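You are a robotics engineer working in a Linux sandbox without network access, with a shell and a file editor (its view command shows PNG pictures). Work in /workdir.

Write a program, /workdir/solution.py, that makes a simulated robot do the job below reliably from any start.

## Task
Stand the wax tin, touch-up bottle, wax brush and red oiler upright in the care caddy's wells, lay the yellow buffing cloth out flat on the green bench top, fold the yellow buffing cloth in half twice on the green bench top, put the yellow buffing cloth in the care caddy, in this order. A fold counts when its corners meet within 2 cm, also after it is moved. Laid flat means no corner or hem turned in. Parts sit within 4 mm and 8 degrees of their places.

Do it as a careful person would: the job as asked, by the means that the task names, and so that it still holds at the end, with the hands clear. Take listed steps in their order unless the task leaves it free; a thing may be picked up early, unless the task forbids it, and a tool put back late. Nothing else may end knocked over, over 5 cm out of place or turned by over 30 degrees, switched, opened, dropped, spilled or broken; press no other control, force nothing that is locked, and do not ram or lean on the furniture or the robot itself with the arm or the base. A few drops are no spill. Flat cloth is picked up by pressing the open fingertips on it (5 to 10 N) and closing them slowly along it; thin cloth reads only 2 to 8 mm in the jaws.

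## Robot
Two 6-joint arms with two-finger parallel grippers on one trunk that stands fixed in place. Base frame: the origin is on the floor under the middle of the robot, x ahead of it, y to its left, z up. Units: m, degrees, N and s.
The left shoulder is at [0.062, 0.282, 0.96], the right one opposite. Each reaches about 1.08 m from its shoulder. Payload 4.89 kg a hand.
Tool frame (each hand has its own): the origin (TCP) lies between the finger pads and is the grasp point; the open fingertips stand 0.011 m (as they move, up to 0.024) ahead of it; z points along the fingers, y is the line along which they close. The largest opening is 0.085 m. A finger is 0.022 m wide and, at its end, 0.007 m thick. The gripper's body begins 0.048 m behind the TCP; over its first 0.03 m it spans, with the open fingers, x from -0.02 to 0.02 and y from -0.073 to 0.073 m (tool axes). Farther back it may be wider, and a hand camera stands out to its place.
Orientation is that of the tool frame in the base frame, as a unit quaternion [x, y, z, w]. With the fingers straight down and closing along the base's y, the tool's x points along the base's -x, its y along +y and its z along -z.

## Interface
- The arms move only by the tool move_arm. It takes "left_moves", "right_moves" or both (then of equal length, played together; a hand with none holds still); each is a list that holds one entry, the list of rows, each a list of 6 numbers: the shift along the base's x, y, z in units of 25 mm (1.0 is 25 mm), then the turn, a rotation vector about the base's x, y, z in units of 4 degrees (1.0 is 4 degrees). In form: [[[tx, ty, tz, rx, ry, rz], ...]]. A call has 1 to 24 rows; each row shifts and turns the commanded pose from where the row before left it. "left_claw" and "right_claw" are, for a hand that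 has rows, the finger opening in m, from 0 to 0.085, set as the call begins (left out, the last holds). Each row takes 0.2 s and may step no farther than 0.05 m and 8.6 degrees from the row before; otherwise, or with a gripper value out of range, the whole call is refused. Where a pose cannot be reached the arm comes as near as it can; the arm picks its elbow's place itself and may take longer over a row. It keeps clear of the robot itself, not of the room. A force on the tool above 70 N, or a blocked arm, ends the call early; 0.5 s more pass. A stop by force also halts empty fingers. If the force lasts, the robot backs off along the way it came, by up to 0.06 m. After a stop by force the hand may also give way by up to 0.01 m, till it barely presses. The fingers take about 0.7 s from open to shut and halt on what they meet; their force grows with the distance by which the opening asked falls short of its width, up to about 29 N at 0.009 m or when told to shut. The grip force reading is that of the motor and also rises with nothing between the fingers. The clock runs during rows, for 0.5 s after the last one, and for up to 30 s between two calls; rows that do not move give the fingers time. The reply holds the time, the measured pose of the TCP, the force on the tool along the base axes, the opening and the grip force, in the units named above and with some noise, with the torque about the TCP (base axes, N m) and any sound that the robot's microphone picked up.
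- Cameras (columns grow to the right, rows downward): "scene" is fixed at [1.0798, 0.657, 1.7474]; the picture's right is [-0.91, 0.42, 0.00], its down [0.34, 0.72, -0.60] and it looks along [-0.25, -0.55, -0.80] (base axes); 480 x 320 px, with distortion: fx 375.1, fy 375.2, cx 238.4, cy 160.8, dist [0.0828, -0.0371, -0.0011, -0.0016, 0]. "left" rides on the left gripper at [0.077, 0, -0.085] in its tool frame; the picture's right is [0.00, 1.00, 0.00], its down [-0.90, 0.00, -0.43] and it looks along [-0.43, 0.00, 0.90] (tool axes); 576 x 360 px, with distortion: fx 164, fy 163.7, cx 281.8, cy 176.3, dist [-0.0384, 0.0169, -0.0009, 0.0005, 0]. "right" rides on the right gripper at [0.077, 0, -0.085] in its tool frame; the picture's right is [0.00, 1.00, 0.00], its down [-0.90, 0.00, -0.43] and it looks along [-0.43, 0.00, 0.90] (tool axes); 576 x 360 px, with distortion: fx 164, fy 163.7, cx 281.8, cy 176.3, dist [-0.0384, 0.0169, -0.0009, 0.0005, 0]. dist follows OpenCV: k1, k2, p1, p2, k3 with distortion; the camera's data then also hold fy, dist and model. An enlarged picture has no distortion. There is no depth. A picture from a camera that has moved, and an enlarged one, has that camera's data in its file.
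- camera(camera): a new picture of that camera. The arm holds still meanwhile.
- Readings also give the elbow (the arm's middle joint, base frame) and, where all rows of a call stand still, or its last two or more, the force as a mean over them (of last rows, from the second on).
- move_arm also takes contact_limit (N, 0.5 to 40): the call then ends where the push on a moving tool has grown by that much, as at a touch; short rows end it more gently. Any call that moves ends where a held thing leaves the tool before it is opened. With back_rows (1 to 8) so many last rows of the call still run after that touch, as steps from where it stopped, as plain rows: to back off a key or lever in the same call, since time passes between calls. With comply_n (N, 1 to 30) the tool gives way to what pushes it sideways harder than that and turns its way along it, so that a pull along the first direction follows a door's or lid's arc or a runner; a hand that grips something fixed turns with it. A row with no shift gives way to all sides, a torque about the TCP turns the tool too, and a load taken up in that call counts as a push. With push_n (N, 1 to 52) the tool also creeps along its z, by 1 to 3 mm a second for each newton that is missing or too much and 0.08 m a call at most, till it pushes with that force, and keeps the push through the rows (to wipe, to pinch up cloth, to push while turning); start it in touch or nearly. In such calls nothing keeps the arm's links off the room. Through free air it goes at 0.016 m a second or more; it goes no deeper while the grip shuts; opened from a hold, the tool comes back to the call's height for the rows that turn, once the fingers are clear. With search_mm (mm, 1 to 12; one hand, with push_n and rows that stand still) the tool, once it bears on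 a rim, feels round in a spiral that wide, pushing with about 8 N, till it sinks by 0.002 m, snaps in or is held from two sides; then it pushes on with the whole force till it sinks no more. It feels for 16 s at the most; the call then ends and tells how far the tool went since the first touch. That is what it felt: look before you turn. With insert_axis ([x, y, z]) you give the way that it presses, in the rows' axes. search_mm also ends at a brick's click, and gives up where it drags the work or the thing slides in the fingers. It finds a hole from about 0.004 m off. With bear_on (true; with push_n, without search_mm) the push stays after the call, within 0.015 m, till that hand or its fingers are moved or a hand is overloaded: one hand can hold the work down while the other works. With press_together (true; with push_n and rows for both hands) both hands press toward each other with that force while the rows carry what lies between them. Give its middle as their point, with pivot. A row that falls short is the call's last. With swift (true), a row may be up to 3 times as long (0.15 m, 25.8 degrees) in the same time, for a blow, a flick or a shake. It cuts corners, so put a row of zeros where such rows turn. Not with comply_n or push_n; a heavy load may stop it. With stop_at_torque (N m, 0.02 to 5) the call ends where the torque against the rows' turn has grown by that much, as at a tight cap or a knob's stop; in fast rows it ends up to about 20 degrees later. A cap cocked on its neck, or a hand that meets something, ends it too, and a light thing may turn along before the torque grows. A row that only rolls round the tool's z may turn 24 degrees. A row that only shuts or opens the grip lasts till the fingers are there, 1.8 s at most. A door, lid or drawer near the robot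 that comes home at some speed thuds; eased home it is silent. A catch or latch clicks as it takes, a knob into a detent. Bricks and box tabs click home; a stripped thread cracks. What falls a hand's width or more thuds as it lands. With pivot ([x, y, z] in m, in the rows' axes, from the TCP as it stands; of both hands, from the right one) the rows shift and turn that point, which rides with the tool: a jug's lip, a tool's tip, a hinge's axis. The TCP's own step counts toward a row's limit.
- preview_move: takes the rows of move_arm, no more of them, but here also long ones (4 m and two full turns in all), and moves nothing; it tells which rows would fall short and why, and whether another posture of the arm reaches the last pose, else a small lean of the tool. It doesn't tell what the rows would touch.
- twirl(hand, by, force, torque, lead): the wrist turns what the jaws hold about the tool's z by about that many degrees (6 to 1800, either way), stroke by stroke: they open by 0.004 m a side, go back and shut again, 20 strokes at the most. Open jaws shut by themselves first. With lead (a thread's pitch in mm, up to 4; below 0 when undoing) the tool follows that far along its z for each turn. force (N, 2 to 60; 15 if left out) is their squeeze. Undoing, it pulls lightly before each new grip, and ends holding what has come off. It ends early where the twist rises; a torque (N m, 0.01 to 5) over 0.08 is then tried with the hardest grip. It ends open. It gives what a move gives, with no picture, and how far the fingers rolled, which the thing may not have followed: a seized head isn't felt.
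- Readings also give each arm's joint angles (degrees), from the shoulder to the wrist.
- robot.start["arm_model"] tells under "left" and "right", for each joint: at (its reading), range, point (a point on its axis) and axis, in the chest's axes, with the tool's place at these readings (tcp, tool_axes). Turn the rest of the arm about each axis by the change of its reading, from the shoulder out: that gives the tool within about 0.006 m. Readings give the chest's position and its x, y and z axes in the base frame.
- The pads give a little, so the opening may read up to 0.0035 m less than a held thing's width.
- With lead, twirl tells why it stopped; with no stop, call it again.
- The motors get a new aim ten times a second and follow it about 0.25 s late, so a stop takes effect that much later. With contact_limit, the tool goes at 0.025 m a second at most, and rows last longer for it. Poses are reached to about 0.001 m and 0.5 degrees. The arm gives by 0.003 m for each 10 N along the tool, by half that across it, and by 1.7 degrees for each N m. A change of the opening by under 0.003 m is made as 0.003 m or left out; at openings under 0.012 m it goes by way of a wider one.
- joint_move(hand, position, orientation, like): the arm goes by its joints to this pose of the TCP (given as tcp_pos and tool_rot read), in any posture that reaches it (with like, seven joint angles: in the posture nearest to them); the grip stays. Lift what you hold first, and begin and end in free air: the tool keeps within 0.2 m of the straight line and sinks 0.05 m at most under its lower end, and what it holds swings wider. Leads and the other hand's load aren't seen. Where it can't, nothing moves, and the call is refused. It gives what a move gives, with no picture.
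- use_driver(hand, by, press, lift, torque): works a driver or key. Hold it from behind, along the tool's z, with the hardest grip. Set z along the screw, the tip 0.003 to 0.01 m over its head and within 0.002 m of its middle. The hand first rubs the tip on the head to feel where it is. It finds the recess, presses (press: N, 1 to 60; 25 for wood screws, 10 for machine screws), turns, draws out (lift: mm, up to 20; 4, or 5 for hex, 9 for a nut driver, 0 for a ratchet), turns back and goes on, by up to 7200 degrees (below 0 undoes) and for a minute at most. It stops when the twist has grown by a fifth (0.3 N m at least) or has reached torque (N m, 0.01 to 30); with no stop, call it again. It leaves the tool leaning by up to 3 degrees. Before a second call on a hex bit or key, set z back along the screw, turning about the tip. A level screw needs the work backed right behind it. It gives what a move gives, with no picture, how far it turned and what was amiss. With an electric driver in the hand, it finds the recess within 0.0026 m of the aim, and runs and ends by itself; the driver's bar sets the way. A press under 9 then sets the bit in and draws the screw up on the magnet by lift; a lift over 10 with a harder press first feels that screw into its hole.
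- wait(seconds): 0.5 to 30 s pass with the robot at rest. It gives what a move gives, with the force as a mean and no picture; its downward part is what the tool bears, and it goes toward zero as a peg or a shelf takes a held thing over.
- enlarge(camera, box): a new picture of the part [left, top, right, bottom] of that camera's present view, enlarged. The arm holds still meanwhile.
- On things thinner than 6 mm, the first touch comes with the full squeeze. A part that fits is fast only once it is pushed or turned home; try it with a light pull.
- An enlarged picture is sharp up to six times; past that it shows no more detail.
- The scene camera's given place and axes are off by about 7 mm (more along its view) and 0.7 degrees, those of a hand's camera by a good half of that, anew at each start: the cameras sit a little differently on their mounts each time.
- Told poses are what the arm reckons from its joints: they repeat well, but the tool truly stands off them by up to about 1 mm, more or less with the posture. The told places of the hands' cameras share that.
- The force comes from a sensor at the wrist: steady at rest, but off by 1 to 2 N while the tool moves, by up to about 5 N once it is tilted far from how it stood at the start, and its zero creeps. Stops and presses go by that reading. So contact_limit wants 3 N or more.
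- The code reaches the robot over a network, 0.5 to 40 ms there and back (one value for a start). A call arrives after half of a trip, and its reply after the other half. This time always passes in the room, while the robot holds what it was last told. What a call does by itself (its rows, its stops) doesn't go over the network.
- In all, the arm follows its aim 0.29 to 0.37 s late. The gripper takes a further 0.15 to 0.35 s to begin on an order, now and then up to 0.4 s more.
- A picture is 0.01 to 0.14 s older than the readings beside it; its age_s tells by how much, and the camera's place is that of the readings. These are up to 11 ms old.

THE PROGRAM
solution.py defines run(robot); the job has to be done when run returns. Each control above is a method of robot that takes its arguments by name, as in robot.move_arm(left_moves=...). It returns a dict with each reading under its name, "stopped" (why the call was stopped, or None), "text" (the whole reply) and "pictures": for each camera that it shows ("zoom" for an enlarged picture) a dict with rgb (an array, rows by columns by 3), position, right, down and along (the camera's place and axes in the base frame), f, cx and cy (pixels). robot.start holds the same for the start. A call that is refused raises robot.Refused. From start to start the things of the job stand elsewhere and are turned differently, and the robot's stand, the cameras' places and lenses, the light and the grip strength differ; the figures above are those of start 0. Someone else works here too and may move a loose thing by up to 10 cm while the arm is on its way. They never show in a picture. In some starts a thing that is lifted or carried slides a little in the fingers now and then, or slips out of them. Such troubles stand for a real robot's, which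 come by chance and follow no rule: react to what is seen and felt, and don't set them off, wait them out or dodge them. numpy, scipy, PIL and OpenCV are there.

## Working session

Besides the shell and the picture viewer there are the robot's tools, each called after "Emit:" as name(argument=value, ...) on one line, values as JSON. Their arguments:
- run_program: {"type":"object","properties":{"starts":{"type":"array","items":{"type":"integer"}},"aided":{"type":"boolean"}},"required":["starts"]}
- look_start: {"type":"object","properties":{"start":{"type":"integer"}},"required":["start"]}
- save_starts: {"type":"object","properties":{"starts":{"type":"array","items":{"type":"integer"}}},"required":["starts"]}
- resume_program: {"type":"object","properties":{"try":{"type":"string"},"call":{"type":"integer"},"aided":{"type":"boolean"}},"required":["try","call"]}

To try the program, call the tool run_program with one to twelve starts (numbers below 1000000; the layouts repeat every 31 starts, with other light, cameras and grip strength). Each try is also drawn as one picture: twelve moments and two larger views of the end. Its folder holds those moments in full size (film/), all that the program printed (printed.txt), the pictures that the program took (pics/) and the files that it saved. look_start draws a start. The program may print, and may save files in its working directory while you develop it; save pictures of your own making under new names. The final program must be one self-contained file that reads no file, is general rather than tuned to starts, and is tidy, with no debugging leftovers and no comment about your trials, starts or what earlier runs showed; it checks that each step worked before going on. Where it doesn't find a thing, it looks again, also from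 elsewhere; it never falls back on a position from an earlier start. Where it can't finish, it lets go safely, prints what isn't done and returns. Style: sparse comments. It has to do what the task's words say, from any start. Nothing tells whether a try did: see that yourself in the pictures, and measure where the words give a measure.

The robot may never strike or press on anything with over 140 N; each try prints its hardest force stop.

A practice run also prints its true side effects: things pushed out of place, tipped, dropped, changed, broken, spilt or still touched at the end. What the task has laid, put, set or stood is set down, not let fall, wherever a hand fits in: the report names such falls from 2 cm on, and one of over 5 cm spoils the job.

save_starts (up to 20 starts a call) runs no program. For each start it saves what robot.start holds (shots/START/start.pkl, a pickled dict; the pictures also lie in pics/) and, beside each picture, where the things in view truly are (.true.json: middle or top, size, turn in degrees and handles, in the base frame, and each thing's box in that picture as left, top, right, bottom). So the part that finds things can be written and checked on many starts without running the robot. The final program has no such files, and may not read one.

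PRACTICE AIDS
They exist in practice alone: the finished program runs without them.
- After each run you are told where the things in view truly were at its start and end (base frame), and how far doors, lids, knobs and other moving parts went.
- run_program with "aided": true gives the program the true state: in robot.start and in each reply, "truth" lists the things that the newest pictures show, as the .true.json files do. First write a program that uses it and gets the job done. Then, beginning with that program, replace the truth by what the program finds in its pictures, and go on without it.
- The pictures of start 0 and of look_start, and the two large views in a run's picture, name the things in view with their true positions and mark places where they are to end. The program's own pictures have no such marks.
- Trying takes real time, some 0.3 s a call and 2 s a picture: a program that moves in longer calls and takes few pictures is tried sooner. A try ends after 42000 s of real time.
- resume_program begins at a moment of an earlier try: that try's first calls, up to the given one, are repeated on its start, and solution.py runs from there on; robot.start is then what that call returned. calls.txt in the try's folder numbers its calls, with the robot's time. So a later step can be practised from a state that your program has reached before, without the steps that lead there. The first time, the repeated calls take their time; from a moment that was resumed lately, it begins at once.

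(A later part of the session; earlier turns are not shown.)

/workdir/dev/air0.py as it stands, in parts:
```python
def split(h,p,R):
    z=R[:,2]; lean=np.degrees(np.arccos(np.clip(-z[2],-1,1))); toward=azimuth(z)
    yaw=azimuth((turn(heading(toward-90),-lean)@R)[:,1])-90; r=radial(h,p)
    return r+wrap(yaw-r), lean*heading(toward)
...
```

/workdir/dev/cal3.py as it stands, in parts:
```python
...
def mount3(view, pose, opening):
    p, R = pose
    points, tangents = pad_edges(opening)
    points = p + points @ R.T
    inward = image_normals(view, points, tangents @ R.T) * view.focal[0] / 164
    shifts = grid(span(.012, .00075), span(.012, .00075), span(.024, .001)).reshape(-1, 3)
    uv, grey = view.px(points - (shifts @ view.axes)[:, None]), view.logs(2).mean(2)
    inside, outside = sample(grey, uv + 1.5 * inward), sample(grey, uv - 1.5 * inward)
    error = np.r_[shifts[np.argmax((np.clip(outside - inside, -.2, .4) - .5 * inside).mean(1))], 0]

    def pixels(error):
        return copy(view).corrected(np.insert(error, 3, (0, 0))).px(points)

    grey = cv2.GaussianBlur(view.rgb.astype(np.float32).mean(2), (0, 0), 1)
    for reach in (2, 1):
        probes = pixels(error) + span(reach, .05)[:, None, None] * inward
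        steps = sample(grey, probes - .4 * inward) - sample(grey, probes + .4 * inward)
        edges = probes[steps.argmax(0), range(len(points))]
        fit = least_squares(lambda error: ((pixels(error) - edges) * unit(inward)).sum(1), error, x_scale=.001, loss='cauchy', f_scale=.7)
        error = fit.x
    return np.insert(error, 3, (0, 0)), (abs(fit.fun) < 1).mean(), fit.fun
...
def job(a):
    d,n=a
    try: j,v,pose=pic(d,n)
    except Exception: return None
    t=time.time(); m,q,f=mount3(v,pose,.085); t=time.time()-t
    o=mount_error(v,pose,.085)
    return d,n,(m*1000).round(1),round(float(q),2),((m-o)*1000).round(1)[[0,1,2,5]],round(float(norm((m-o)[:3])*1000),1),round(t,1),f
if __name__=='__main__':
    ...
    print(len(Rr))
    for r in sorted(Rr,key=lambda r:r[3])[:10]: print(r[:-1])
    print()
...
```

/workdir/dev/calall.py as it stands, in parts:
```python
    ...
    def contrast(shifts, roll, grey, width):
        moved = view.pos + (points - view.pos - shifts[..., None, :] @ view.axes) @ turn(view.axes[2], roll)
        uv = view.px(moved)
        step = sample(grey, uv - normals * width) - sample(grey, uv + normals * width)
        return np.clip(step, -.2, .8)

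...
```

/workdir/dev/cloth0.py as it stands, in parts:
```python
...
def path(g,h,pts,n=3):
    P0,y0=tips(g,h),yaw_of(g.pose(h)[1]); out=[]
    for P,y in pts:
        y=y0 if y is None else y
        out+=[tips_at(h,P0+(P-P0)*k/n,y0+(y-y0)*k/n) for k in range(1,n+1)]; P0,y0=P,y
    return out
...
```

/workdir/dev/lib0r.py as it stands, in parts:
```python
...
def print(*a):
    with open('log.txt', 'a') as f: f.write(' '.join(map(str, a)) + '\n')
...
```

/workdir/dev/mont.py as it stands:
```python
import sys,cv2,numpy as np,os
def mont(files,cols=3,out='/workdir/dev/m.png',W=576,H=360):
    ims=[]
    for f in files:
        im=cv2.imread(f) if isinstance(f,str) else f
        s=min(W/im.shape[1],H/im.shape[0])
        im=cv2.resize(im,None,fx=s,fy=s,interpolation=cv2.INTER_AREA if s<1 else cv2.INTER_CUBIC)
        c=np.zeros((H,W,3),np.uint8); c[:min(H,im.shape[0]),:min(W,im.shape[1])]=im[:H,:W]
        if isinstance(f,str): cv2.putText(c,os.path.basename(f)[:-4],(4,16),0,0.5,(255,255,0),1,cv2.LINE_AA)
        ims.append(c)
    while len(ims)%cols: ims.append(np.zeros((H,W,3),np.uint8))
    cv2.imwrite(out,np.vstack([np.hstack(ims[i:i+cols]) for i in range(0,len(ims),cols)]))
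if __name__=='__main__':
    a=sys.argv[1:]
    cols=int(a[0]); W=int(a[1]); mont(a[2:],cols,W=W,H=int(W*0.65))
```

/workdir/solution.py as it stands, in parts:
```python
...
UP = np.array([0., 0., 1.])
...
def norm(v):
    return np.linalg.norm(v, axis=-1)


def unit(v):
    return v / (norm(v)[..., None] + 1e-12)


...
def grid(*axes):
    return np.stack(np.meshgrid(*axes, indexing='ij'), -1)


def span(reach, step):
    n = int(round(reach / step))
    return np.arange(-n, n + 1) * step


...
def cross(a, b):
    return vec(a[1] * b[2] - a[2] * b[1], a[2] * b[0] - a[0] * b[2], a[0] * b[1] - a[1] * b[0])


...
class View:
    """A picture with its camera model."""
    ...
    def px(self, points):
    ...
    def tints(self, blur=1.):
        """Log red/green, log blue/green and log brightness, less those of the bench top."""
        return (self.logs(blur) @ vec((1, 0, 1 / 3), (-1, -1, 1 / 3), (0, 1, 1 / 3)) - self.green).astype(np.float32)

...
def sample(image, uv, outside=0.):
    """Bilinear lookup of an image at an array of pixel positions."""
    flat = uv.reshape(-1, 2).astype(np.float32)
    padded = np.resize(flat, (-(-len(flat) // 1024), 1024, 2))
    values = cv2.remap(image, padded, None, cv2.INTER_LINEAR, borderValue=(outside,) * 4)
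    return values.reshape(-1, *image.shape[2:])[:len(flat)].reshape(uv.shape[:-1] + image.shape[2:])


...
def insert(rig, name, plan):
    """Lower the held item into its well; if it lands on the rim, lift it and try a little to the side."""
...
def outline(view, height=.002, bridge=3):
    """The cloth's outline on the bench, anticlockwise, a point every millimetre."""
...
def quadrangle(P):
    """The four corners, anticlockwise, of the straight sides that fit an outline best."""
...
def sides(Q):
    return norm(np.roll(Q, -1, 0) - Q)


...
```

```bash
cd /workdir; cat src/g_clothsee.py; tail -12 runs/055_start195/log.txt; ls runs/055_start195 | head -20
```

```text
# ---------------------------------------------------------------- seeing the cloth

CLOTH = 0.336
Corner = namedtuple('Corner', 'point inward angle flaw', defaults=(90, 0))


def yellow_contour(view, bridge=3):
    """The largest yellow patch, with gaps of so many pixels closed."""
    red, blue, _ = view.tints().transpose(2, 0, 1)
    mask = ((red > .22) & (blue < -.27)).astype(np.uint8)
    mask = cv2.morphologyEx(mask, cv2.MORPH_CLOSE, np.ones((bridge, bridge), np.uint8))
    contours = cv2.findContours(mask, cv2.RETR_EXTERNAL, cv2.CHAIN_APPROX_NONE)[0]
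    contour = max(contours, key=cv2.contourArea, default=None)
    if contour is None or cv2.contourArea(contour) < 150:
        raise Trouble('the cloth is not in view')
    return contour[:, 0].astype(float)


def outline(view, height=.002, bridge=3):
    """The cloth's outline on the bench, anticlockwise, a point every millimetre."""
    P = view.on(yellow_contour(view, bridge), BENCH_Z + height)
    P = gaussian_filter1d(P, 1., axis=0, mode='wrap')
    if cv2.contourArea(P[:, :2].astype(np.float32), True) < 0:
        P = P[::-1]
    P = np.vstack([P, P[:1]])
    along = np.r_[0, np.cumsum(norm(np.diff(P, axis=0)))]
    return np.stack([np.interp(np.arange(0, along[-1], .001), along, P[:, i]) for i in range(3)], -1)


def area(P):
    return cv2.contourArea(P[:, :2].astype(np.float32))


def fit_line(points):
    """Middle, direction (first point to last) and scatter."""
    middle = points.mean(0)
    _, spread, axes = np.linalg.svd(points - middle, full_matrices=False)
    return middle, axes[0] * np.sign(axes[0] @ (points[-1] - points[0])), spread[1] / np.sqrt(len(points))


def meet(p, d, q, e):
    return p + d * cross(q - p, e)[2] / (cross(d, e)[2] + 1e-9)


def corners_of(view, P):
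    """Pointed places of an outline, those most like a flat corner of the cloth first."""
    ahead, behind = np.roll(P, -16, 0) - P, np.roll(P, 16, 0) - P
    bend = np.where(np.cross(ahead, behind)[:, 2] > 0, angle(ahead, behind), 180)
    tints = view.tints()
    found = []
    for i in np.flatnonzero((bend == minimum_filter1d(bend, 25, mode='wrap')) & (bend < 145)):
        (p, d, rough_a), (q, e, rough_b) = [fit_line(P[(i + s * np.arange(5, 30)) % len(P)]) for s in (1, -1)]
        opening, inward = angle(d, e), unit(unit(p - P[i]) + unit(q - P[i]))
        near = P[(i + np.arange(-8, 9)) % len(P)]
        point = near[np.argmin(near @ inward)]
        around = point + .01 * heading(azimuth(-inward) + span(90, 30))
        if (sample(tints, view.px(around))[:, 1] > -.2).mean() < .8:
            continue
        inside = point + np.vstack([r * heading(azimuth(inward) + span(30, 10)) for r in (.012, .02, .028, .036)])
        blunt = min(norm(near - meet(p, d, q, e)).min(), .02)
        flaw = (max(blunt - .0015, 0) / .002 + max(rough_a + rough_b - .0005, 0) / .001 + max(opening - 97, 0) / 12
                + max(78 - opening, 0) / 20 + sample(tints, view.px(inside))[:, 2].std() / .12)
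        found.append(Corner(point, inward, opening, flaw))
    return sorted(found, key=lambda c: c.flaw)


def quadrangle(P):
    """The four corners, anticlockwise, of the straight sides that fit an outline best."""
    a = np.argmax(norm(P - P.mean(0)))
    P = np.roll(P, -a, 0)
    c = np.argmax(norm(P - P[0]))
    offset = np.cross(P[c] - P[0], P - P[0])[:, 2]
    ends = [0, np.argmin(offset), c, np.argmax(offset), len(P)]
    if min(np.diff(ends)) < 40:
        return None
    lines = [fit_line(P[i + (j - i) // 8:j - (j - i) // 8])[:2] for i, j in zip(ends, ends[1:])]
    return np.array([meet(*lines[i - 1], *lines[i]) for i in range(4)])


def sides(Q):
    return norm(np.roll(Q, -1, 0) - Q)


def bluntness(P, Q):
    """How far the outline stays from each corner of its quadrangle."""
    return norm(P - Q[:, None]).min(1)


def misfit(P, short, long):
    """How far an outline is from a rectangle; up to 1 it is one. Folds make rounder corners than hems."""
    Q = quadrangle(P)
    if Q is None:
        return 99.
    errors = min((np.roll(sides(Q), k) - (short, long, short, long) for k in (0, 1)), key=norm)
    skew = abs(norm(Q[0] - Q[2]) - norm(Q[1] - Q[3]))
    note('   shape', (sides(Q) * 1000).round(), 'blunt %.0f skew %.0f area %.3f' % (bluntness(P, Q).max() * 1000, skew * 1000, area(P) / CLOTH ** 2))  #DEV
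    return max(bluntness(P, Q).max() / (.008 if short == CLOTH else .014), abs(errors).max() / .009, skew / .03,
               abs(area(P) - area(Q)) / .002)
  File "solution.py", line 508, in move
    stopped = self.call('move_arm', **moves, **options)['stopped']
              ~~~~~~~~~^^^^^^^^^^^^^^^^^^^^^^^^^^^^^^^^
  File "solution.py", line 437, in call
    trace(self, control, reply)  #DEV
    ~~~~~^^^^^^^^^^^^^^^^^^^^^^
  File "solution.py", line 1960, in trace
    if rig.now['time_s']>CAP: raise RuntimeError('cap')
                              ^^^^^^^^^^^^^^^^^^^^^^^^^
RuntimeError: cap

real 4611
calls.txt
d01.pkl
d02.pkl
d03.pkl
d04.pkl
d05.pkl
d06.pkl
d07.pkl
d08.pkl
d09.pkl
d10.pkl
d11.pkl
d12.pkl
d13.pkl
d14.pkl
d15.pkl
d16.pkl
d17.pkl
d18.pkl
d19.pkl
```

```bash
cd /workdir; cat dev/devlib.py | head -90; cat dev/ends.py; ls -d runs/0[4-5]* | tr '\n' ' '
```

```text
import time
_T0=time.time(); CAP=1700
def note(*a):
    with open('log.txt','a') as f: f.write(' '.join(map(str,a))+'\n')
Rig.n=0; Rig.truth=None
def trace(rig,control,r):
    rig.n+=1; _RIG[0]=rig
    if rig.now['time_s']>CAP: raise RuntimeError('cap')
    if r.get('truth'): rig.truth=r['truth']
    extra=[l for l in r['text'].split('\n') if not l.startswith(('time_s','left_','right_','chest','left joints','right joints','taken','stops so far')) and 'times; it has' not in l and 'as much as was asked' not in l]
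    if extra: note('   !',rig.n,control,' | '.join(extra)[:260])
def true(rig,name,key='centre'):
    return next((t for t in rig.truth or [] if name in t['name'] and key in t),None)
_K=[0]
def keep(view,marks=(),line=None,tag=''):
    im=view.rgb[...,::-1].copy()
    if line is not None: cv2.polylines(im,[view.px(line).round().astype(np.int32)],True,(255,0,255),1)
    for c in marks:
        a,b=view.px(np.array([c.point,c.point+.02*c.inward])).round().astype(int); cv2.line(im,tuple(a),tuple(b),(255,0,0),1,cv2.LINE_AA); cv2.putText(im,'%.1f'%c.flaw,tuple(a+(4,-4)),0,.5,(255,255,255),1,cv2.LINE_AA)
    _K[0]+=1; cv2.imwrite('v%02d_%s.jpg'%(_K[0],tag),im)
def show_cloth(rig,view=None,P=None):
    if view is not None: keep(view,corners_of(view,P)[:5],None,'survey')
    elif rig.truth: rig.picture('scene')
    t=true(rig,'cloth')
    if t: note('   cloth',[[round(1000*x) for x in (c[0],c[1],c[2]-.74)] for c in t['own_corners']],t['lies_open'],'top',round(1000*(t['top_z']-.74)),'t=%.0f/%.0f'%(rig.now['time_s'],time.time()-_T0))
def show_corner(rig,hand,view,c):
    keep(view,[c],None,hand); t=true(rig,'cloth'); s=''
    if t:
        C=np.array(t['own_corners']); k=np.argmin(norm(C-c.point)); s='true %d off %s'%(k,((C[k]-c.point)*1000).round())
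    note('   corner',hand,c.point[:2].round(3),'az %.0f angle %.0f flaw %.1f'%(azimuth(c.inward),c.angle,c.flaw),s)
def true_world(rig):
    rig.picture('scene'); W=rig.world; b=true(rig,'bench','top')['top']; c=true(rig,'caddy')
    W.front,W.back,W.right,W.left=b[0]-.325,b[0]+.325,b[1]-.52,b[1]+.52; W.caddy=vec(*c['centre'][:2],c['yaw'])
    for n,r,h,u in (('tin',.028,.041,-.0747),('bottle',.018,.086,-.0075),('brush',.013,.083,.0451),('oiler',.011,.084,.0911)):
        W.posts[n]=[(*in_caddy(W.caddy,u,WELL_ROW,0)[:2],r,FLOOR_Z+h)]
import pickle
_V=[]
def save(kind,rig,view,**k):
    _V.append(0); pickle.dump(dict(kind=kind,view=dict(view.__dict__),truth=rig.truth,poses={h:(*rig.pose(h),rig.width(h)) for h in SIDE},**k),open('d%02d.pkl'%len(_V),'wb'))
_RIG=[None]
def off_truth(rig,name,foot,axis=UP):
    t=true(_RIG[0],name) if _RIG[0] else None
    return '' if not t else 'true %s tilt %d/%.0f'%(((vec(*t['centre'])-foot-axis*ITEMS[name].height/2)*1000).round().astype(int).tolist(),t['tilt'],angle(axis,UP))
import sys,glob,json; sys.path.insert(0,'/workdir'); sys.path.insert(0,'/workdir/dev')
import cv2, numpy as np
from mont import mont
ims=[]
for r in sorted(glob.glob('/workdir/runs/%s_start*'%sys.argv[1])):
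    f=sorted(glob.glob(r+'/pics/*_zoom.png'),key=lambda f:int(f.split('/')[-1].split('_')[0]))[-1]
    im=cv2.imread(f); h=cv2.cvtColor(im,cv2.COLOR_BGR2HSV); m=((h[...,0]>18)&(h[...,0]<34)&(h[...,1]>120)&(h[...,2]>80)).astype(np.uint8)
    c=max(cv2.findContours(m,0,1)[0],key=cv2.contourArea,default=None)
    if c is not None:
        x,y,w,hh=cv2.boundingRect(c); im=im[max(y-40,0):y+hh+40,max(x-40,0):x+w+40]
    s=310/max(im.shape[:2]); im=cv2.resize(im,None,fx=s,fy=s,interpolation=cv2.INTER_CUBIC); im=cv2.addWeighted(im,2.2,cv2.GaussianBlur(im,(0,0),8),-1.2,0)
    cv2.putText(im,r.split('start')[-1],(4,18),0,.6,(255,0,0),2); ims.append(im)
mont(ims,6,W=310,H=310)
runs/040_start173 runs/041_start173 runs/042_start174 runs/042_start176 runs/042_start178 runs/042_start179 runs/042_start180 runs/042_start181 runs/042_start182 runs/042_start183 runs/042_start187 runs/042_start189 runs/042_start192 runs/042_start194 runs/043_start178 runs/044_start182 runs/045_start182 runs/046_start182 runs/047_start182 runs/048_start182 runs/049_start182 runs/050_start182 runs/051_start182 runs/052_start182 runs/053_start182 runs/054_start182 runs/055_start195 runs/055_start197 runs/055_start200 runs/055_start202 runs/055_start205 runs/055_start208 runs/055_start209 runs/055_start215 runs/055_start217 runs/055_start221 runs/055_start224 runs/055_start225 runs/056_start200 runs/057_start226 runs/057_start227 runs/057_start228 runs/057_start229 runs/057_start230 runs/057_start231 runs/057_start232 runs/057_start233 runs/057_start234 runs/057_start235 runs/057_start236 runs/057_start237 
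```

```bash
cd /workdir; cat > dev/lay.py <<'E'
import sys,glob,json,re,os; sys.path.insert(0,'/workdir'); sys.path.insert(0,'/workdir/dev')
import cv2, numpy as np, io, contextlib
from solution import *
from mont import mont
with contextlib.redirect_stdout(io.StringIO()): from gaps import D as TR
def load(f):
    j=json.load(open(f[:-3]+'json')); j['rgb']=cv2.imread(f)[...,::-1].copy(); return View(j)
def last(r):
    Z=sorted(glob.glob(r+'/pics/*_zoom.png'),key=lambda f:int(f.split('/')[-1].split('_')[0]))
    v=load(Z[-1]); t=v.tints().reshape(-1,3); v.green=np.median(t[t[:,0]<np.percentile(t[:,0],5)+.1],0)
    C=None
    if os.path.exists(r+'/log.txt'):
        L=open(r+'/log.txt').read()
        if 'in tray' not in L[-2500:]: return None
        C=eval(re.findall(r'cloth (\[\[.*?\]\])',L)[-1]); C=np.array(C)/1000
    else: C=np.array(TR[int(r.split('start')[1])])
    return v,C
def setback(view, P, Q, draw=None):
    logs=view.logs(1.)
    grey=np.where(cv2.erode(cv2.fillPoly(np.zeros(logs.shape[:2],np.uint8),[view.px(P).round().astype(np.int32)],1),np.ones((3,3))),logs[...,:2].mean(2),np.nan).astype(np.float32)
    offset,slant,way=np.moveaxis(grid(np.arange(.002,.04,.0005),span(.2,.02),np.arange(.025,.07,.001)),-1,0)
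    res=[]
    for k in range(4):
        o=[]
        for along,across in (unit(Q[[k-1,k-3]]-Q[k]),unit(Q[[k-3,k-1]]-Q[k])):
            inner,outer=[sample(grey,view.px(Q[k]+way[...,None]*along+(offset+slant*way+d)[...,None]*across),np.nan) for d in (.0015,-.0015)]
            st=np.clip(np.nan_to_num(inner-outer),-.2,.2).mean(-1)
            i,j=np.unravel_index(st.argmax(),st.shape)
            o.append((round(offset[i,j,0]*1000),round(float(st[i,j]),3)))
            if draw is not None and st[i,j]>.04: draw.append([Q[k]+w*along+(offset[i,j,0]+slant[i,j,0]*w)*across for w in (0,.07)])
        res.append(o)
    return res
if __name__=='__main__':
    ims=[]
    for r in sorted(glob.glob('runs/04[2-9]*')+glob.glob('runs/05*')):
        try: v,C=last(r); P=outline(v,.012,9); Q=quadrangle(P); assert Q is not None
        except Exception as e: continue
        k=np.argmin(norm(Q[:,:2]-C.mean(0)[:2])); Q=np.roll(Q,-k,0); dr=[]
        g=norm(C[:,None]-C).max(); gx=norm((C[:,None]-C)[...,:2]).max()
        print(r[5:8],r[-3:],'%2.0f %2.0f'%(g*1000,gx*1000),(sides(Q)*1000).round(),[[(a,b) if b>.035 else 0 for a,b in o] for o in setback(v,P,Q,dr)])
        ex=unit(Q[3]-Q[0]); ey=-cross(UP,ex); G=grid(np.arange(-.012,.185,.00085),np.arange(-.012,.185,.00085))
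        im=sample(v.rgb[...,::-1].copy(),v.px(Q[0]+G[...,1:]*ex+G[...,:1]*ey)).copy(); im=cv2.addWeighted(im,2.,cv2.GaussianBlur(im,(0,0),8),-1.1,0)
        for l in dr:
            for p in l: cv2.circle(im,tuple(int(((p-Q[0])@e+.012)/.00085) for e in (ex,ey)),2,(0,0,255),-1)
        cv2.putText(im,r[5:8]+' '+r[-3:]+' %.0f'%(g*1000),(50,150),0,.5,(255,0,0),1); ims.append(im)
    mont(ims+[0*ims[0]]*(-len(ims)%8),8,W=232,H=232)
E
python3 dev/lay.py
```

```text
042 176  9  9 [167. 162. 154. 173.] [[(6, 0.109), (6, 0.184)], [(4, 0.072), (4, 0.076)], [(6, 0.079), (4, 0.056)], [0, 0]]
042 178 14  9 [163. 164. 167. 173.] [[(2, 0.186), (10, 0.176)], [(3, 0.122), (5, 0.127)], [(5, 0.137), 0], [0, (16, 0.199)]]
042 179 20 15 [171. 168. 148. 168.] [[(12, 0.071), (8, 0.04)], [(4, 0.117), (2, 0.141)], [(7, 0.081), 0], [0, (2, 0.098)]]
042 180  9  9 [162. 165. 163. 163.] [[(2, 0.144), 0], [(4, 0.134), (4, 0.154)], [(4, 0.106), (4, 0.07)], [(5, 0.167), (4, 0.198)]]
042 181 23 21 [173. 169. 163. 166.] [[(2, 0.185), (20, 0.126)], [(7, 0.162), (4, 0.095)], [(6, 0.077), 0], [0, (2, 0.088)]]
042 183  9  7 [170. 172. 170. 170.] [[(6, 0.2), (5, 0.051)], [(6, 0.15), (3, 0.163)], [(2, 0.1), (4, 0.046)], [0, (4, 0.186)]]
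042 187 13 11 [166. 165. 168. 176.] [[(4, 0.169), (9, 0.197)], [(4, 0.149), (2, 0.145)], [(5, 0.146), 0], [0, (10, 0.184)]]
042 189 21 19 [186. 170. 170. 173.] [[(22, 0.173), (12, 0.155)], [(10, 0.148), (3, 0.088)], [(4, 0.117), 0], [0, (8, 0.142)]]
051 182 14 13 [167. 167. 147. 154.] [[(12, 0.036), (5, 0.156)], [(4, 0.118), (4, 0.095)], [(5, 0.115), 0], [0, 0]]
055 195  7  6 [147. 181. 150. 157.] [[(5, 0.053), (3, 0.059)], [(10, 0.054), 0], [0, (7, 0.149)], [0, (5, 0.073)]]
055 197  9  8 [168. 167. 170. 170.] [[(6, 0.082), (3, 0.2)], [(3, 0.084), (5, 0.081)], [(5, 0.077), 0], [0, (5, 0.077)]]
055 202 11 11 [166. 165. 164. 163.] [[(9, 0.047), (2, 0.067)], [(4, 0.071), (6, 0.123)], [(6, 0.105), 0], [0, (2, 0.075)]]
055 208 12 11 [164. 175. 159. 173.] [[(12, 0.089), (4, 0.193)], [(2, 0.134), (6, 0.083)], [(2, 0.082), 0], [(8, 0.116), (10, 0.093)]]
055 209 13 11 [169. 166. 166. 168.] [[(6, 0.072), (2, 0.044)], [(4, 0.087), (5, 0.071)], [(4, 0.059), (4, 0.049)], [(5, 0.053), (3, 0.083)]]
055 215 15 14 [167. 177. 160. 179.] [[(12, 0.042), (8, 0.197)], [(2, 0.115), (5, 0.1)], [(4, 0.099), 0], [0, (12, 0.117)]]
055 217 12 11 [168. 163. 166. 167.] [[(11, 0.06), (2, 0.186)], [(2, 0.051), (5, 0.128)], [(5, 0.12), (10, 0.04)], [0, 0]]
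055 221 16 16 [167. 159. 163. 165.] [[(12, 0.102), (2, 0.08)], [(2, 0.113), (2, 0.095)], [(8, 0.114), 0], [(3, 0.048), (2, 0.113)]]
055 225  8  8 [171. 169. 170. 170.] [[(8, 0.067), 0], [(5, 0.036), (5, 0.13)], [(5, 0.102), (4, 0.038)], [0, (2, 0.081)]]
057 226 23 22 [181. 175. 153. 160.] [[(26, 0.075), 0], [(8, 0.11), 0], [0, 0], [0, (2, 0.037)]]
057 227 10  9 [168. 167. 166. 174.] [[(4, 0.119), (4, 0.187)], [(2, 0.072), (6, 0.101)], [(6, 0.128), 0], [0, (7, 0.121)]]
057 228  8  7 [165. 161. 164. 166.] [[(6, 0.071), (3, 0.198)], [(2, 0.092), (4, 0.089)], [(5, 0.092), 0], [0, (5, 0.06)]]
057 229 10  9 [168. 166. 164. 169.] [[(10, 0.046), (4, 0.179)], [(2, 0.063), (4, 0.104)], [(6, 0.104), (4, 0.106)], [(2, 0.061), (2, 0.067)]]
057 230  9  9 [167. 165. 166. 172.] [[(3, 0.088), (7, 0.181)], [(2, 0.075), (6, 0.095)], [(6, 0.13), 0], [0, (7, 0.079)]]
057 231 10 10 [167. 162. 165. 171.] [[(7, 0.043), (7, 0.183)], [(2, 0.062), (4, 0.137)], [(6, 0.128), 0], [0, (7, 0.05)]]
057 232 22 18 [173. 166. 154. 169.] [[0, (4, 0.101)], [(4, 0.076), (6, 0.16)], [(7, 0.15), 0], [0, (2, 0.04)]]
057 234  9  8 [163. 162. 164. 163.] [[(7, 0.091), (4, 0.048)], [(5, 0.109), (6, 0.108)], [(4, 0.108), (4, 0.039)], [0, (4, 0.106)]]
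057 235 14 11 [169. 167. 166. 165.] [[(10, 0.059), 0], [0, (5, 0.137)], [(6, 0.109), 0], [0, (5, 0.068)]]
057 236 12  7 [162. 161. 162. 167.] [[(5, 0.062), (5, 0.191)], [(2, 0.086), (5, 0.076)], [(5, 0.093), 0], [0, (6, 0.078)]]
057 237 14 13 [171. 165. 161. 165.] [[(15, 0.055), 0], [(5, 0.057), (6, 0.122)], [(6, 0.118), 0], [0, (15, 0.13)]]
```

View /workdir/dev/m.png

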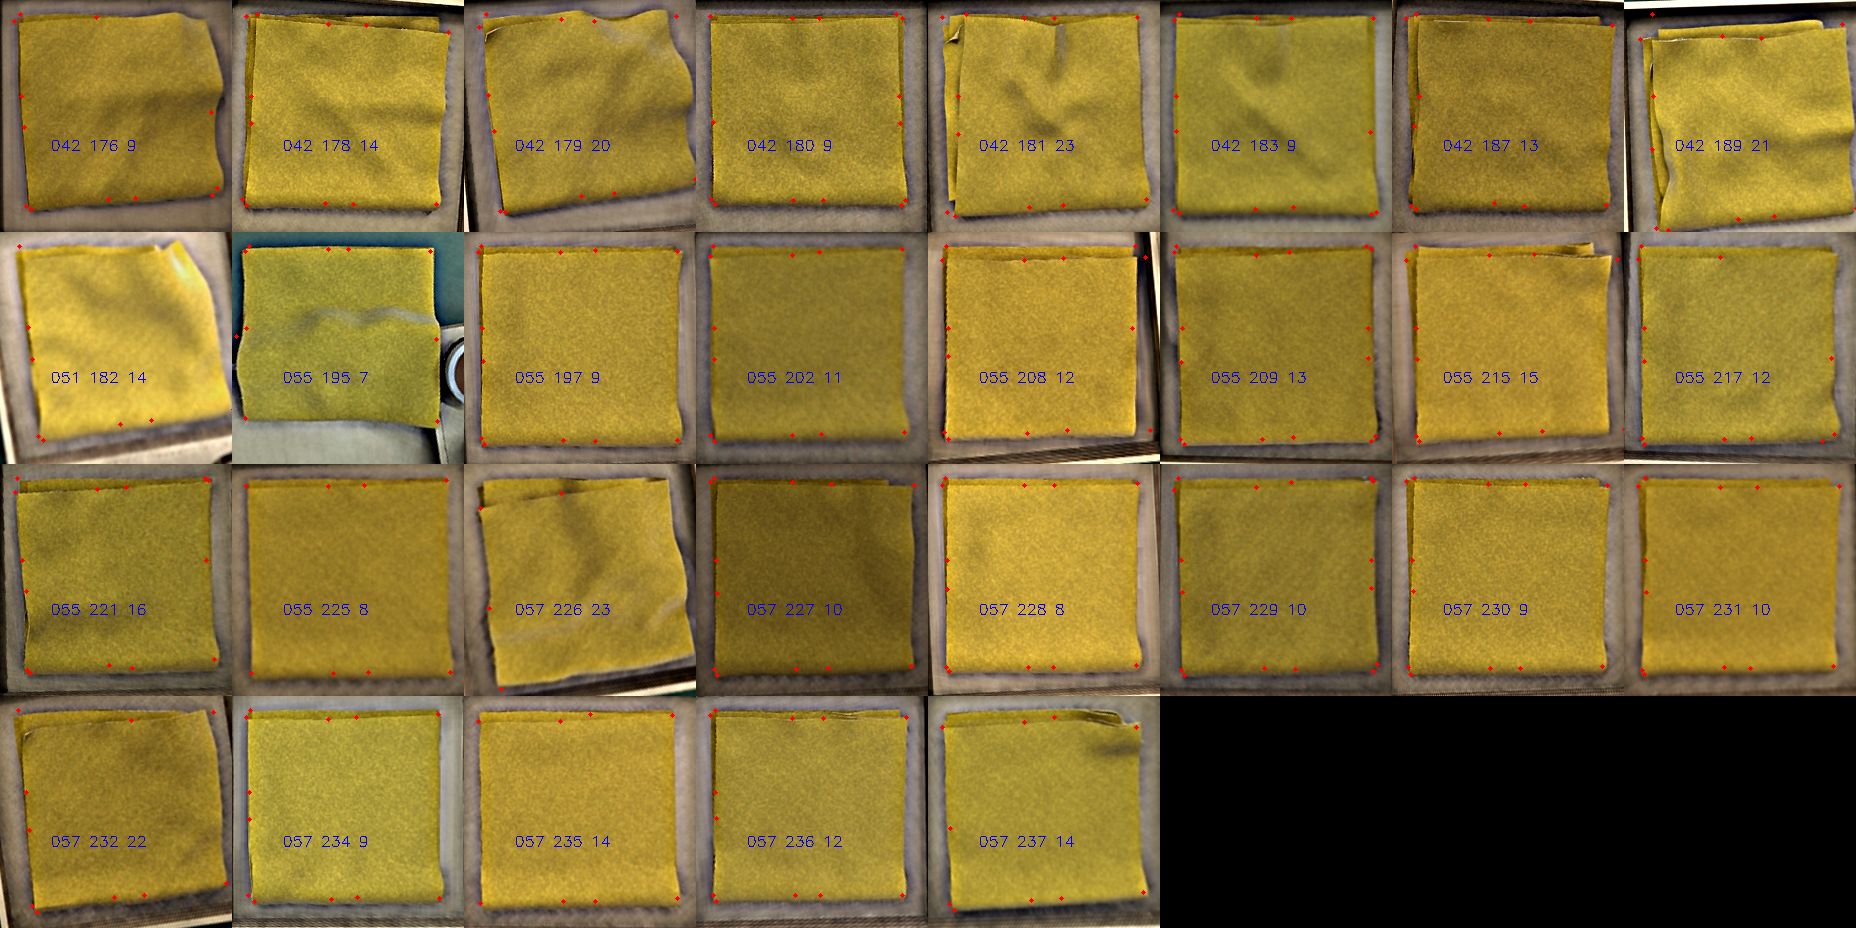

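```bash
cd /workdir; sed -i 's/(np.clip(outside - inside, -.2, .4) - .5 \* inside)/(np.clip(outside - inside, 0, .5) \/ np.exp(inside))/; s/sample(grey, uv + 1.5 \* inward)/sample(grey, uv + 1.5 * inward, 9.)/' dev/cal3.py; grep -n 'inside' dev/cal3.py; python3 dev/cal3.py | cut -c1-170 | head -28
```

```text
13:    inside, outside = sample(grey, uv + 1.5 * inward, 9.), sample(grey, uv - 1.5 * inward)
14:    error = np.r_[shifts[np.argmax((np.clip(outside - inside, 0, .5) / np.exp(inside)).mean(1))], 0]
106
('runs/057_start233', 2, array([  0.1, -10.5,  20. ,   0. ,   0. ,   4. ]), 0.69, array([ -6.1, -16.6,  17. ,   2.1]), 24.6, 0.4)
('runs/035_start168', 2, array([-0.3, -1.6, -4.9,  0. ,  0. , -7. ]), 0.7, array([-0.2,  0. , -0.2, -3.6]), 0.2, 0.3)
('runs/033_start154', 2, array([5.6, 1.1, 8. , 0. , 0. , 9.8]), 0.71, array([ 0. , -0. ,  0. ,  0.5]), 0.0, 0.3)
('runs/055_start205', 2, array([-0.4,  1.1, -0.8,  0. ,  0. , -9. ]), 0.71, array([-0.1,  0.1,  0. , -1.9]), 0.1, 0.4)
('runs/057_start232', 1, array([-4.2,  2.4,  0.9,  0. ,  0. , 12.9]), 0.73, array([ 0.8, -0.6, -1.1, 12.4]), 1.5, 0.4)
('runs/057_start237', 2, array([-0. , -0.7, -4.6,  0. ,  0. , -1.2]), 0.73, array([ 0.1, -0.1,  0.1,  1.3]), 0.2, 0.4)
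('runs/057_start236', 2, array([ 2.4,  0.7, -6.9,  0. ,  0. ,  4.4]), 0.74, array([ 0.1, -0.1, -0. ,  3.2]), 0.2, 0.4)
('runs/033_start126', 2, array([ 1.8,  0.6, -1. ,  0. ,  0. , 10.2]), 0.75, array([-0. ,  0. , -0. ,  0.1]), 0.0, 0.3)
('runs/033_start127', 2, array([-1.9,  1.7, -0.8,  0. ,  0. ,  8.8]), 0.76, array([-0. , -0.1,  0. , -0.6]), 0.1, 0.3)
('runs/055_start202', 2, array([-2.2, -6.8, -5.8,  0. ,  0. , -2.6]), 0.76, array([-0.1,  0. , -0.1, -1.1]), 0.1, 0.3)

('runs/057_start233', 2, array([  0.1, -10.5,  20. ,   0. ,   0. ,   4. ]), 0.69, array([ -6.1, -16.6,  17. ,   2.1]), 24.6, 0.4)
('runs/035_start170', 1, array([ 0.8, -3.7,  0.3,  0. ,  0. , -7.3]), 0.89, array([-1. , -0.2, -2.1, -7.2]), 2.3, 0.4)
('runs/042_start176', 1, array([-0.6,  1.7,  2.9,  0. ,  0. , 11.6]), 0.87, array([ 0.9, -0.5,  1.3, 13.7]), 1.7, 0.3)
('runs/057_start232', 1, array([-4.2,  2.4,  0.9,  0. ,  0. , 12.9]), 0.73, array([ 0.8, -0.6, -1.1, 12.4]), 1.5, 0.4)
('runs/042_start174', 1, array([ 6. , -3.2,  4.6,  0. ,  0. ,  4.6]), 0.87, array([-0.2, -0.5, -1.3,  4.7]), 1.4, 0.3)
('runs/055_start208', 1, array([-2.9, -0.8, -3.6,  0. ,  0. ,  4.4]), 0.87, array([ 0.7, -0.3,  0.9,  8.8]), 1.2, 0.4)
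('runs/042_start183', 1, array([ 0.1, -3. , -8.2,  0. ,  0. ,  8. ]), 0.87, array([ 0.6, -0.4,  0.8,  9.9]), 1.1, 0.5)
('runs/057_start226', 2, array([-0.8, -5. ,  6.7,  0. ,  0. , 11.9]), 0.87, array([ 0.6, -0.3,  0.5, 10.4]), 0.9, 0.3)
('runs/055_start215', 1, array([-4.6, -1.1, -6.4,  0. ,  0. ,  7.6]), 0.82, array([ 0.5, -0.3,  0.5,  8.7]), 0.8, 0.3)
('runs/055_start195', 1, array([-0.7, -3.7, -1.6,  0. ,  0. ,  8.3]), 0.8, array([ 0.3, -0.5, -0.2,  7.5]), 0.6, 0.3)
('runs/055_start202', 1, array([-0.4, -1.9,  1.9,  0. ,  0. , -0.7]), 0.88, array([ 0.1, -0.4, -0.3,  6.7]), 0.5, 0.3)
('runs/057_start228', 1, array([-0.8,  1.3,  4.1,  0. ,  0. ,  2.1]), 0.79, array([ 0.3, -0.2,  0.2,  6.1]), 0.4, 0.3)
('runs/042_start180', 1, array([ 0.8, -2.7, -6.4,  0. ,  0. , -0.6]), 0.82, array([ 0. ,  0. ,  0.3, -0.2]), 0.3, 0.4)
('runs/042_start189', 1, array([-1.3, -4. , -2. ,  0. ,  0. ,  3.4]), 0.82, array([ 0.2, -0.1,  0.1,  2.9]), 0.3, 0.5)
median diff [0.  0.  0.  0.5] mad [0.1 0.1 0.1 1.2]
[-0.2  1.9  0.5  0.4  0.3  0.2 -1.9 -0.5  0.   0.2  0.3  0.3  0.3 -0.  -0.1 -0.1 -0.1 -0.1 -0.1 -0.1 -0.1 -0.1 -0.1 -0.1 -0.  -0.1 -0.  -0.1 -0.4 -0.8 -0.   0.2  0.2  0.2
```

```bash
cd /workdir; python3 - <<'E'
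import sys; sys.path.insert(0,'dev'); from ed import *
sub('dev/cal3.py',"""    error = np.r_[shifts[np.argmax((np.clip(outside - inside, 0, .5) / np.exp(inside)).mean(1))], 0]
""","""    contrast = np.clip(outside - inside, 0, .5) * np.minimum(np.exp(np.percentile(grey, 25) - inside), 1)
    sc=np.log(contrast.reshape(-1, 6, 14).mean(2) + .05).sum(1)
    error = np.r_[shifts[np.argmax(sc)], 0]
    global MARG; MARG=sc.max()-sc[norm(shifts-error[:3])>.006].max()
""")
sub('dev/cal3.py',"round(t,1),f","round(float(MARG),2),f")
sub('dev/cal3.py',"key=lambda r:r[3])[:10]","key=lambda r:r[6])[:10]")
E
python3 dev/cal3.py | cut -c1-170 | head -20
```

```text
106
('runs/055_start202', 2, array([-2.2, -6.8, -5.9,  0. ,  0. , -2.4]), 0.75, array([-0. ,  0. , -0.1, -0.9]), 0.1, 1.01)
('runs/033_start126', 1, array([ 3. , -1.5,  0.5,  0. ,  0. ,  0.1]), 0.85, array([ 0. ,  0.1, -0. ,  1.2]), 0.1, 1.02)
('runs/033_start153', 1, array([-0.2,  3.1,  1.6,  0. ,  0. ,  5.9]), 0.8, array([-0.1, -0.1,  0. , -1.7]), 0.1, 1.43)
('runs/035_start159', 2, array([-5.2,  2.8, -2. ,  0. ,  0. , -1. ]), 0.79, array([ 0. , -0.1,  0. ,  0.3]), 0.1, 1.44)
('runs/057_start233', 2, array([  0.3,   3.3, -14.8,   0. ,   0. ,   6.8]), 0.87, array([ -5.9,  -2.8, -17.7,   4.9]), 18.9, 1.55)
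('runs/042_start181', 1, array([-2.9, -3.6,  5.5,  0. ,  0. , -4.3]), 0.82, array([-0. ,  0.1,  0. , -0.1]), 0.1, 1.7)
('runs/055_start195', 1, array([-0.7, -3.7, -1.7,  0. ,  0. ,  8. ]), 0.8, array([ 0.2, -0.5, -0.2,  7.2]), 0.5, 1.82)
('runs/035_start168', 1, array([-1.6, -4.9, -1.8,  0. ,  0. , -0.5]), 0.89, array([ 0.1, -0.1,  0.1,  1.7]), 0.2, 1.96)
('runs/055_start208', 1, array([-2.9, -0.8, -3.6,  0. ,  0. ,  4.1]), 0.86, array([ 0.7, -0.3,  0.9,  8.5]), 1.1, 1.99)
('runs/055_start215', 1, array([-4.6, -1.1, -6.4,  0. ,  0. ,  7.5]), 0.83, array([ 0.5, -0.4,  0.5,  8.6]), 0.8, 2.0)

('runs/057_start233', 2, array([  0.3,   3.3, -14.8,   0. ,   0. ,   6.8]), 0.87, array([ -5.9,  -2.8, -17.7,   4.9]), 18.9, 1.55)
('runs/035_start170', 1, array([ 0.8, -3.7,  0.4,  0. ,  0. , -7.4]), 0.89, array([-1. , -0.2, -2.1, -7.3]), 2.3, 4.17)
('runs/042_start176', 1, array([-0.6,  1.7,  2.9,  0. ,  0. , 11.6]), 0.87, array([ 0.9, -0.5,  1.3, 13.7]), 1.7, 3.61)
('runs/057_start232', 1, array([-4.2,  2.4,  0.9,  0. ,  0. , 12.9]), 0.73, array([ 0.8, -0.6, -1.1, 12.4]), 1.5, 2.83)
('runs/042_start174', 1, array([ 6. , -3.1,  4.6,  0. ,  0. ,  4.6]), 0.87, array([-0.2, -0.5, -1.3,  4.7]), 1.4, 2.05)
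('runs/042_start183', 1, array([ 0.1, -3. , -8.2,  0. ,  0. ,  8. ]), 0.87, array([ 0.6, -0.4,  0.8,  9.9]), 1.1, 3.06)
('runs/055_start208', 1, array([-2.9, -0.8, -3.6,  0. ,  0. ,  4.1]), 0.86, array([ 0.7, -0.3,  0.9,  8.5]), 1.1, 1.99)
('runs/057_start226', 2, array([-0.8, -5. ,  6.7,  0. ,  0. , 12. ]), 0.83, array([ 0.6, -0.3,  0.5, 10.6]), 0.9, 3.54)
```

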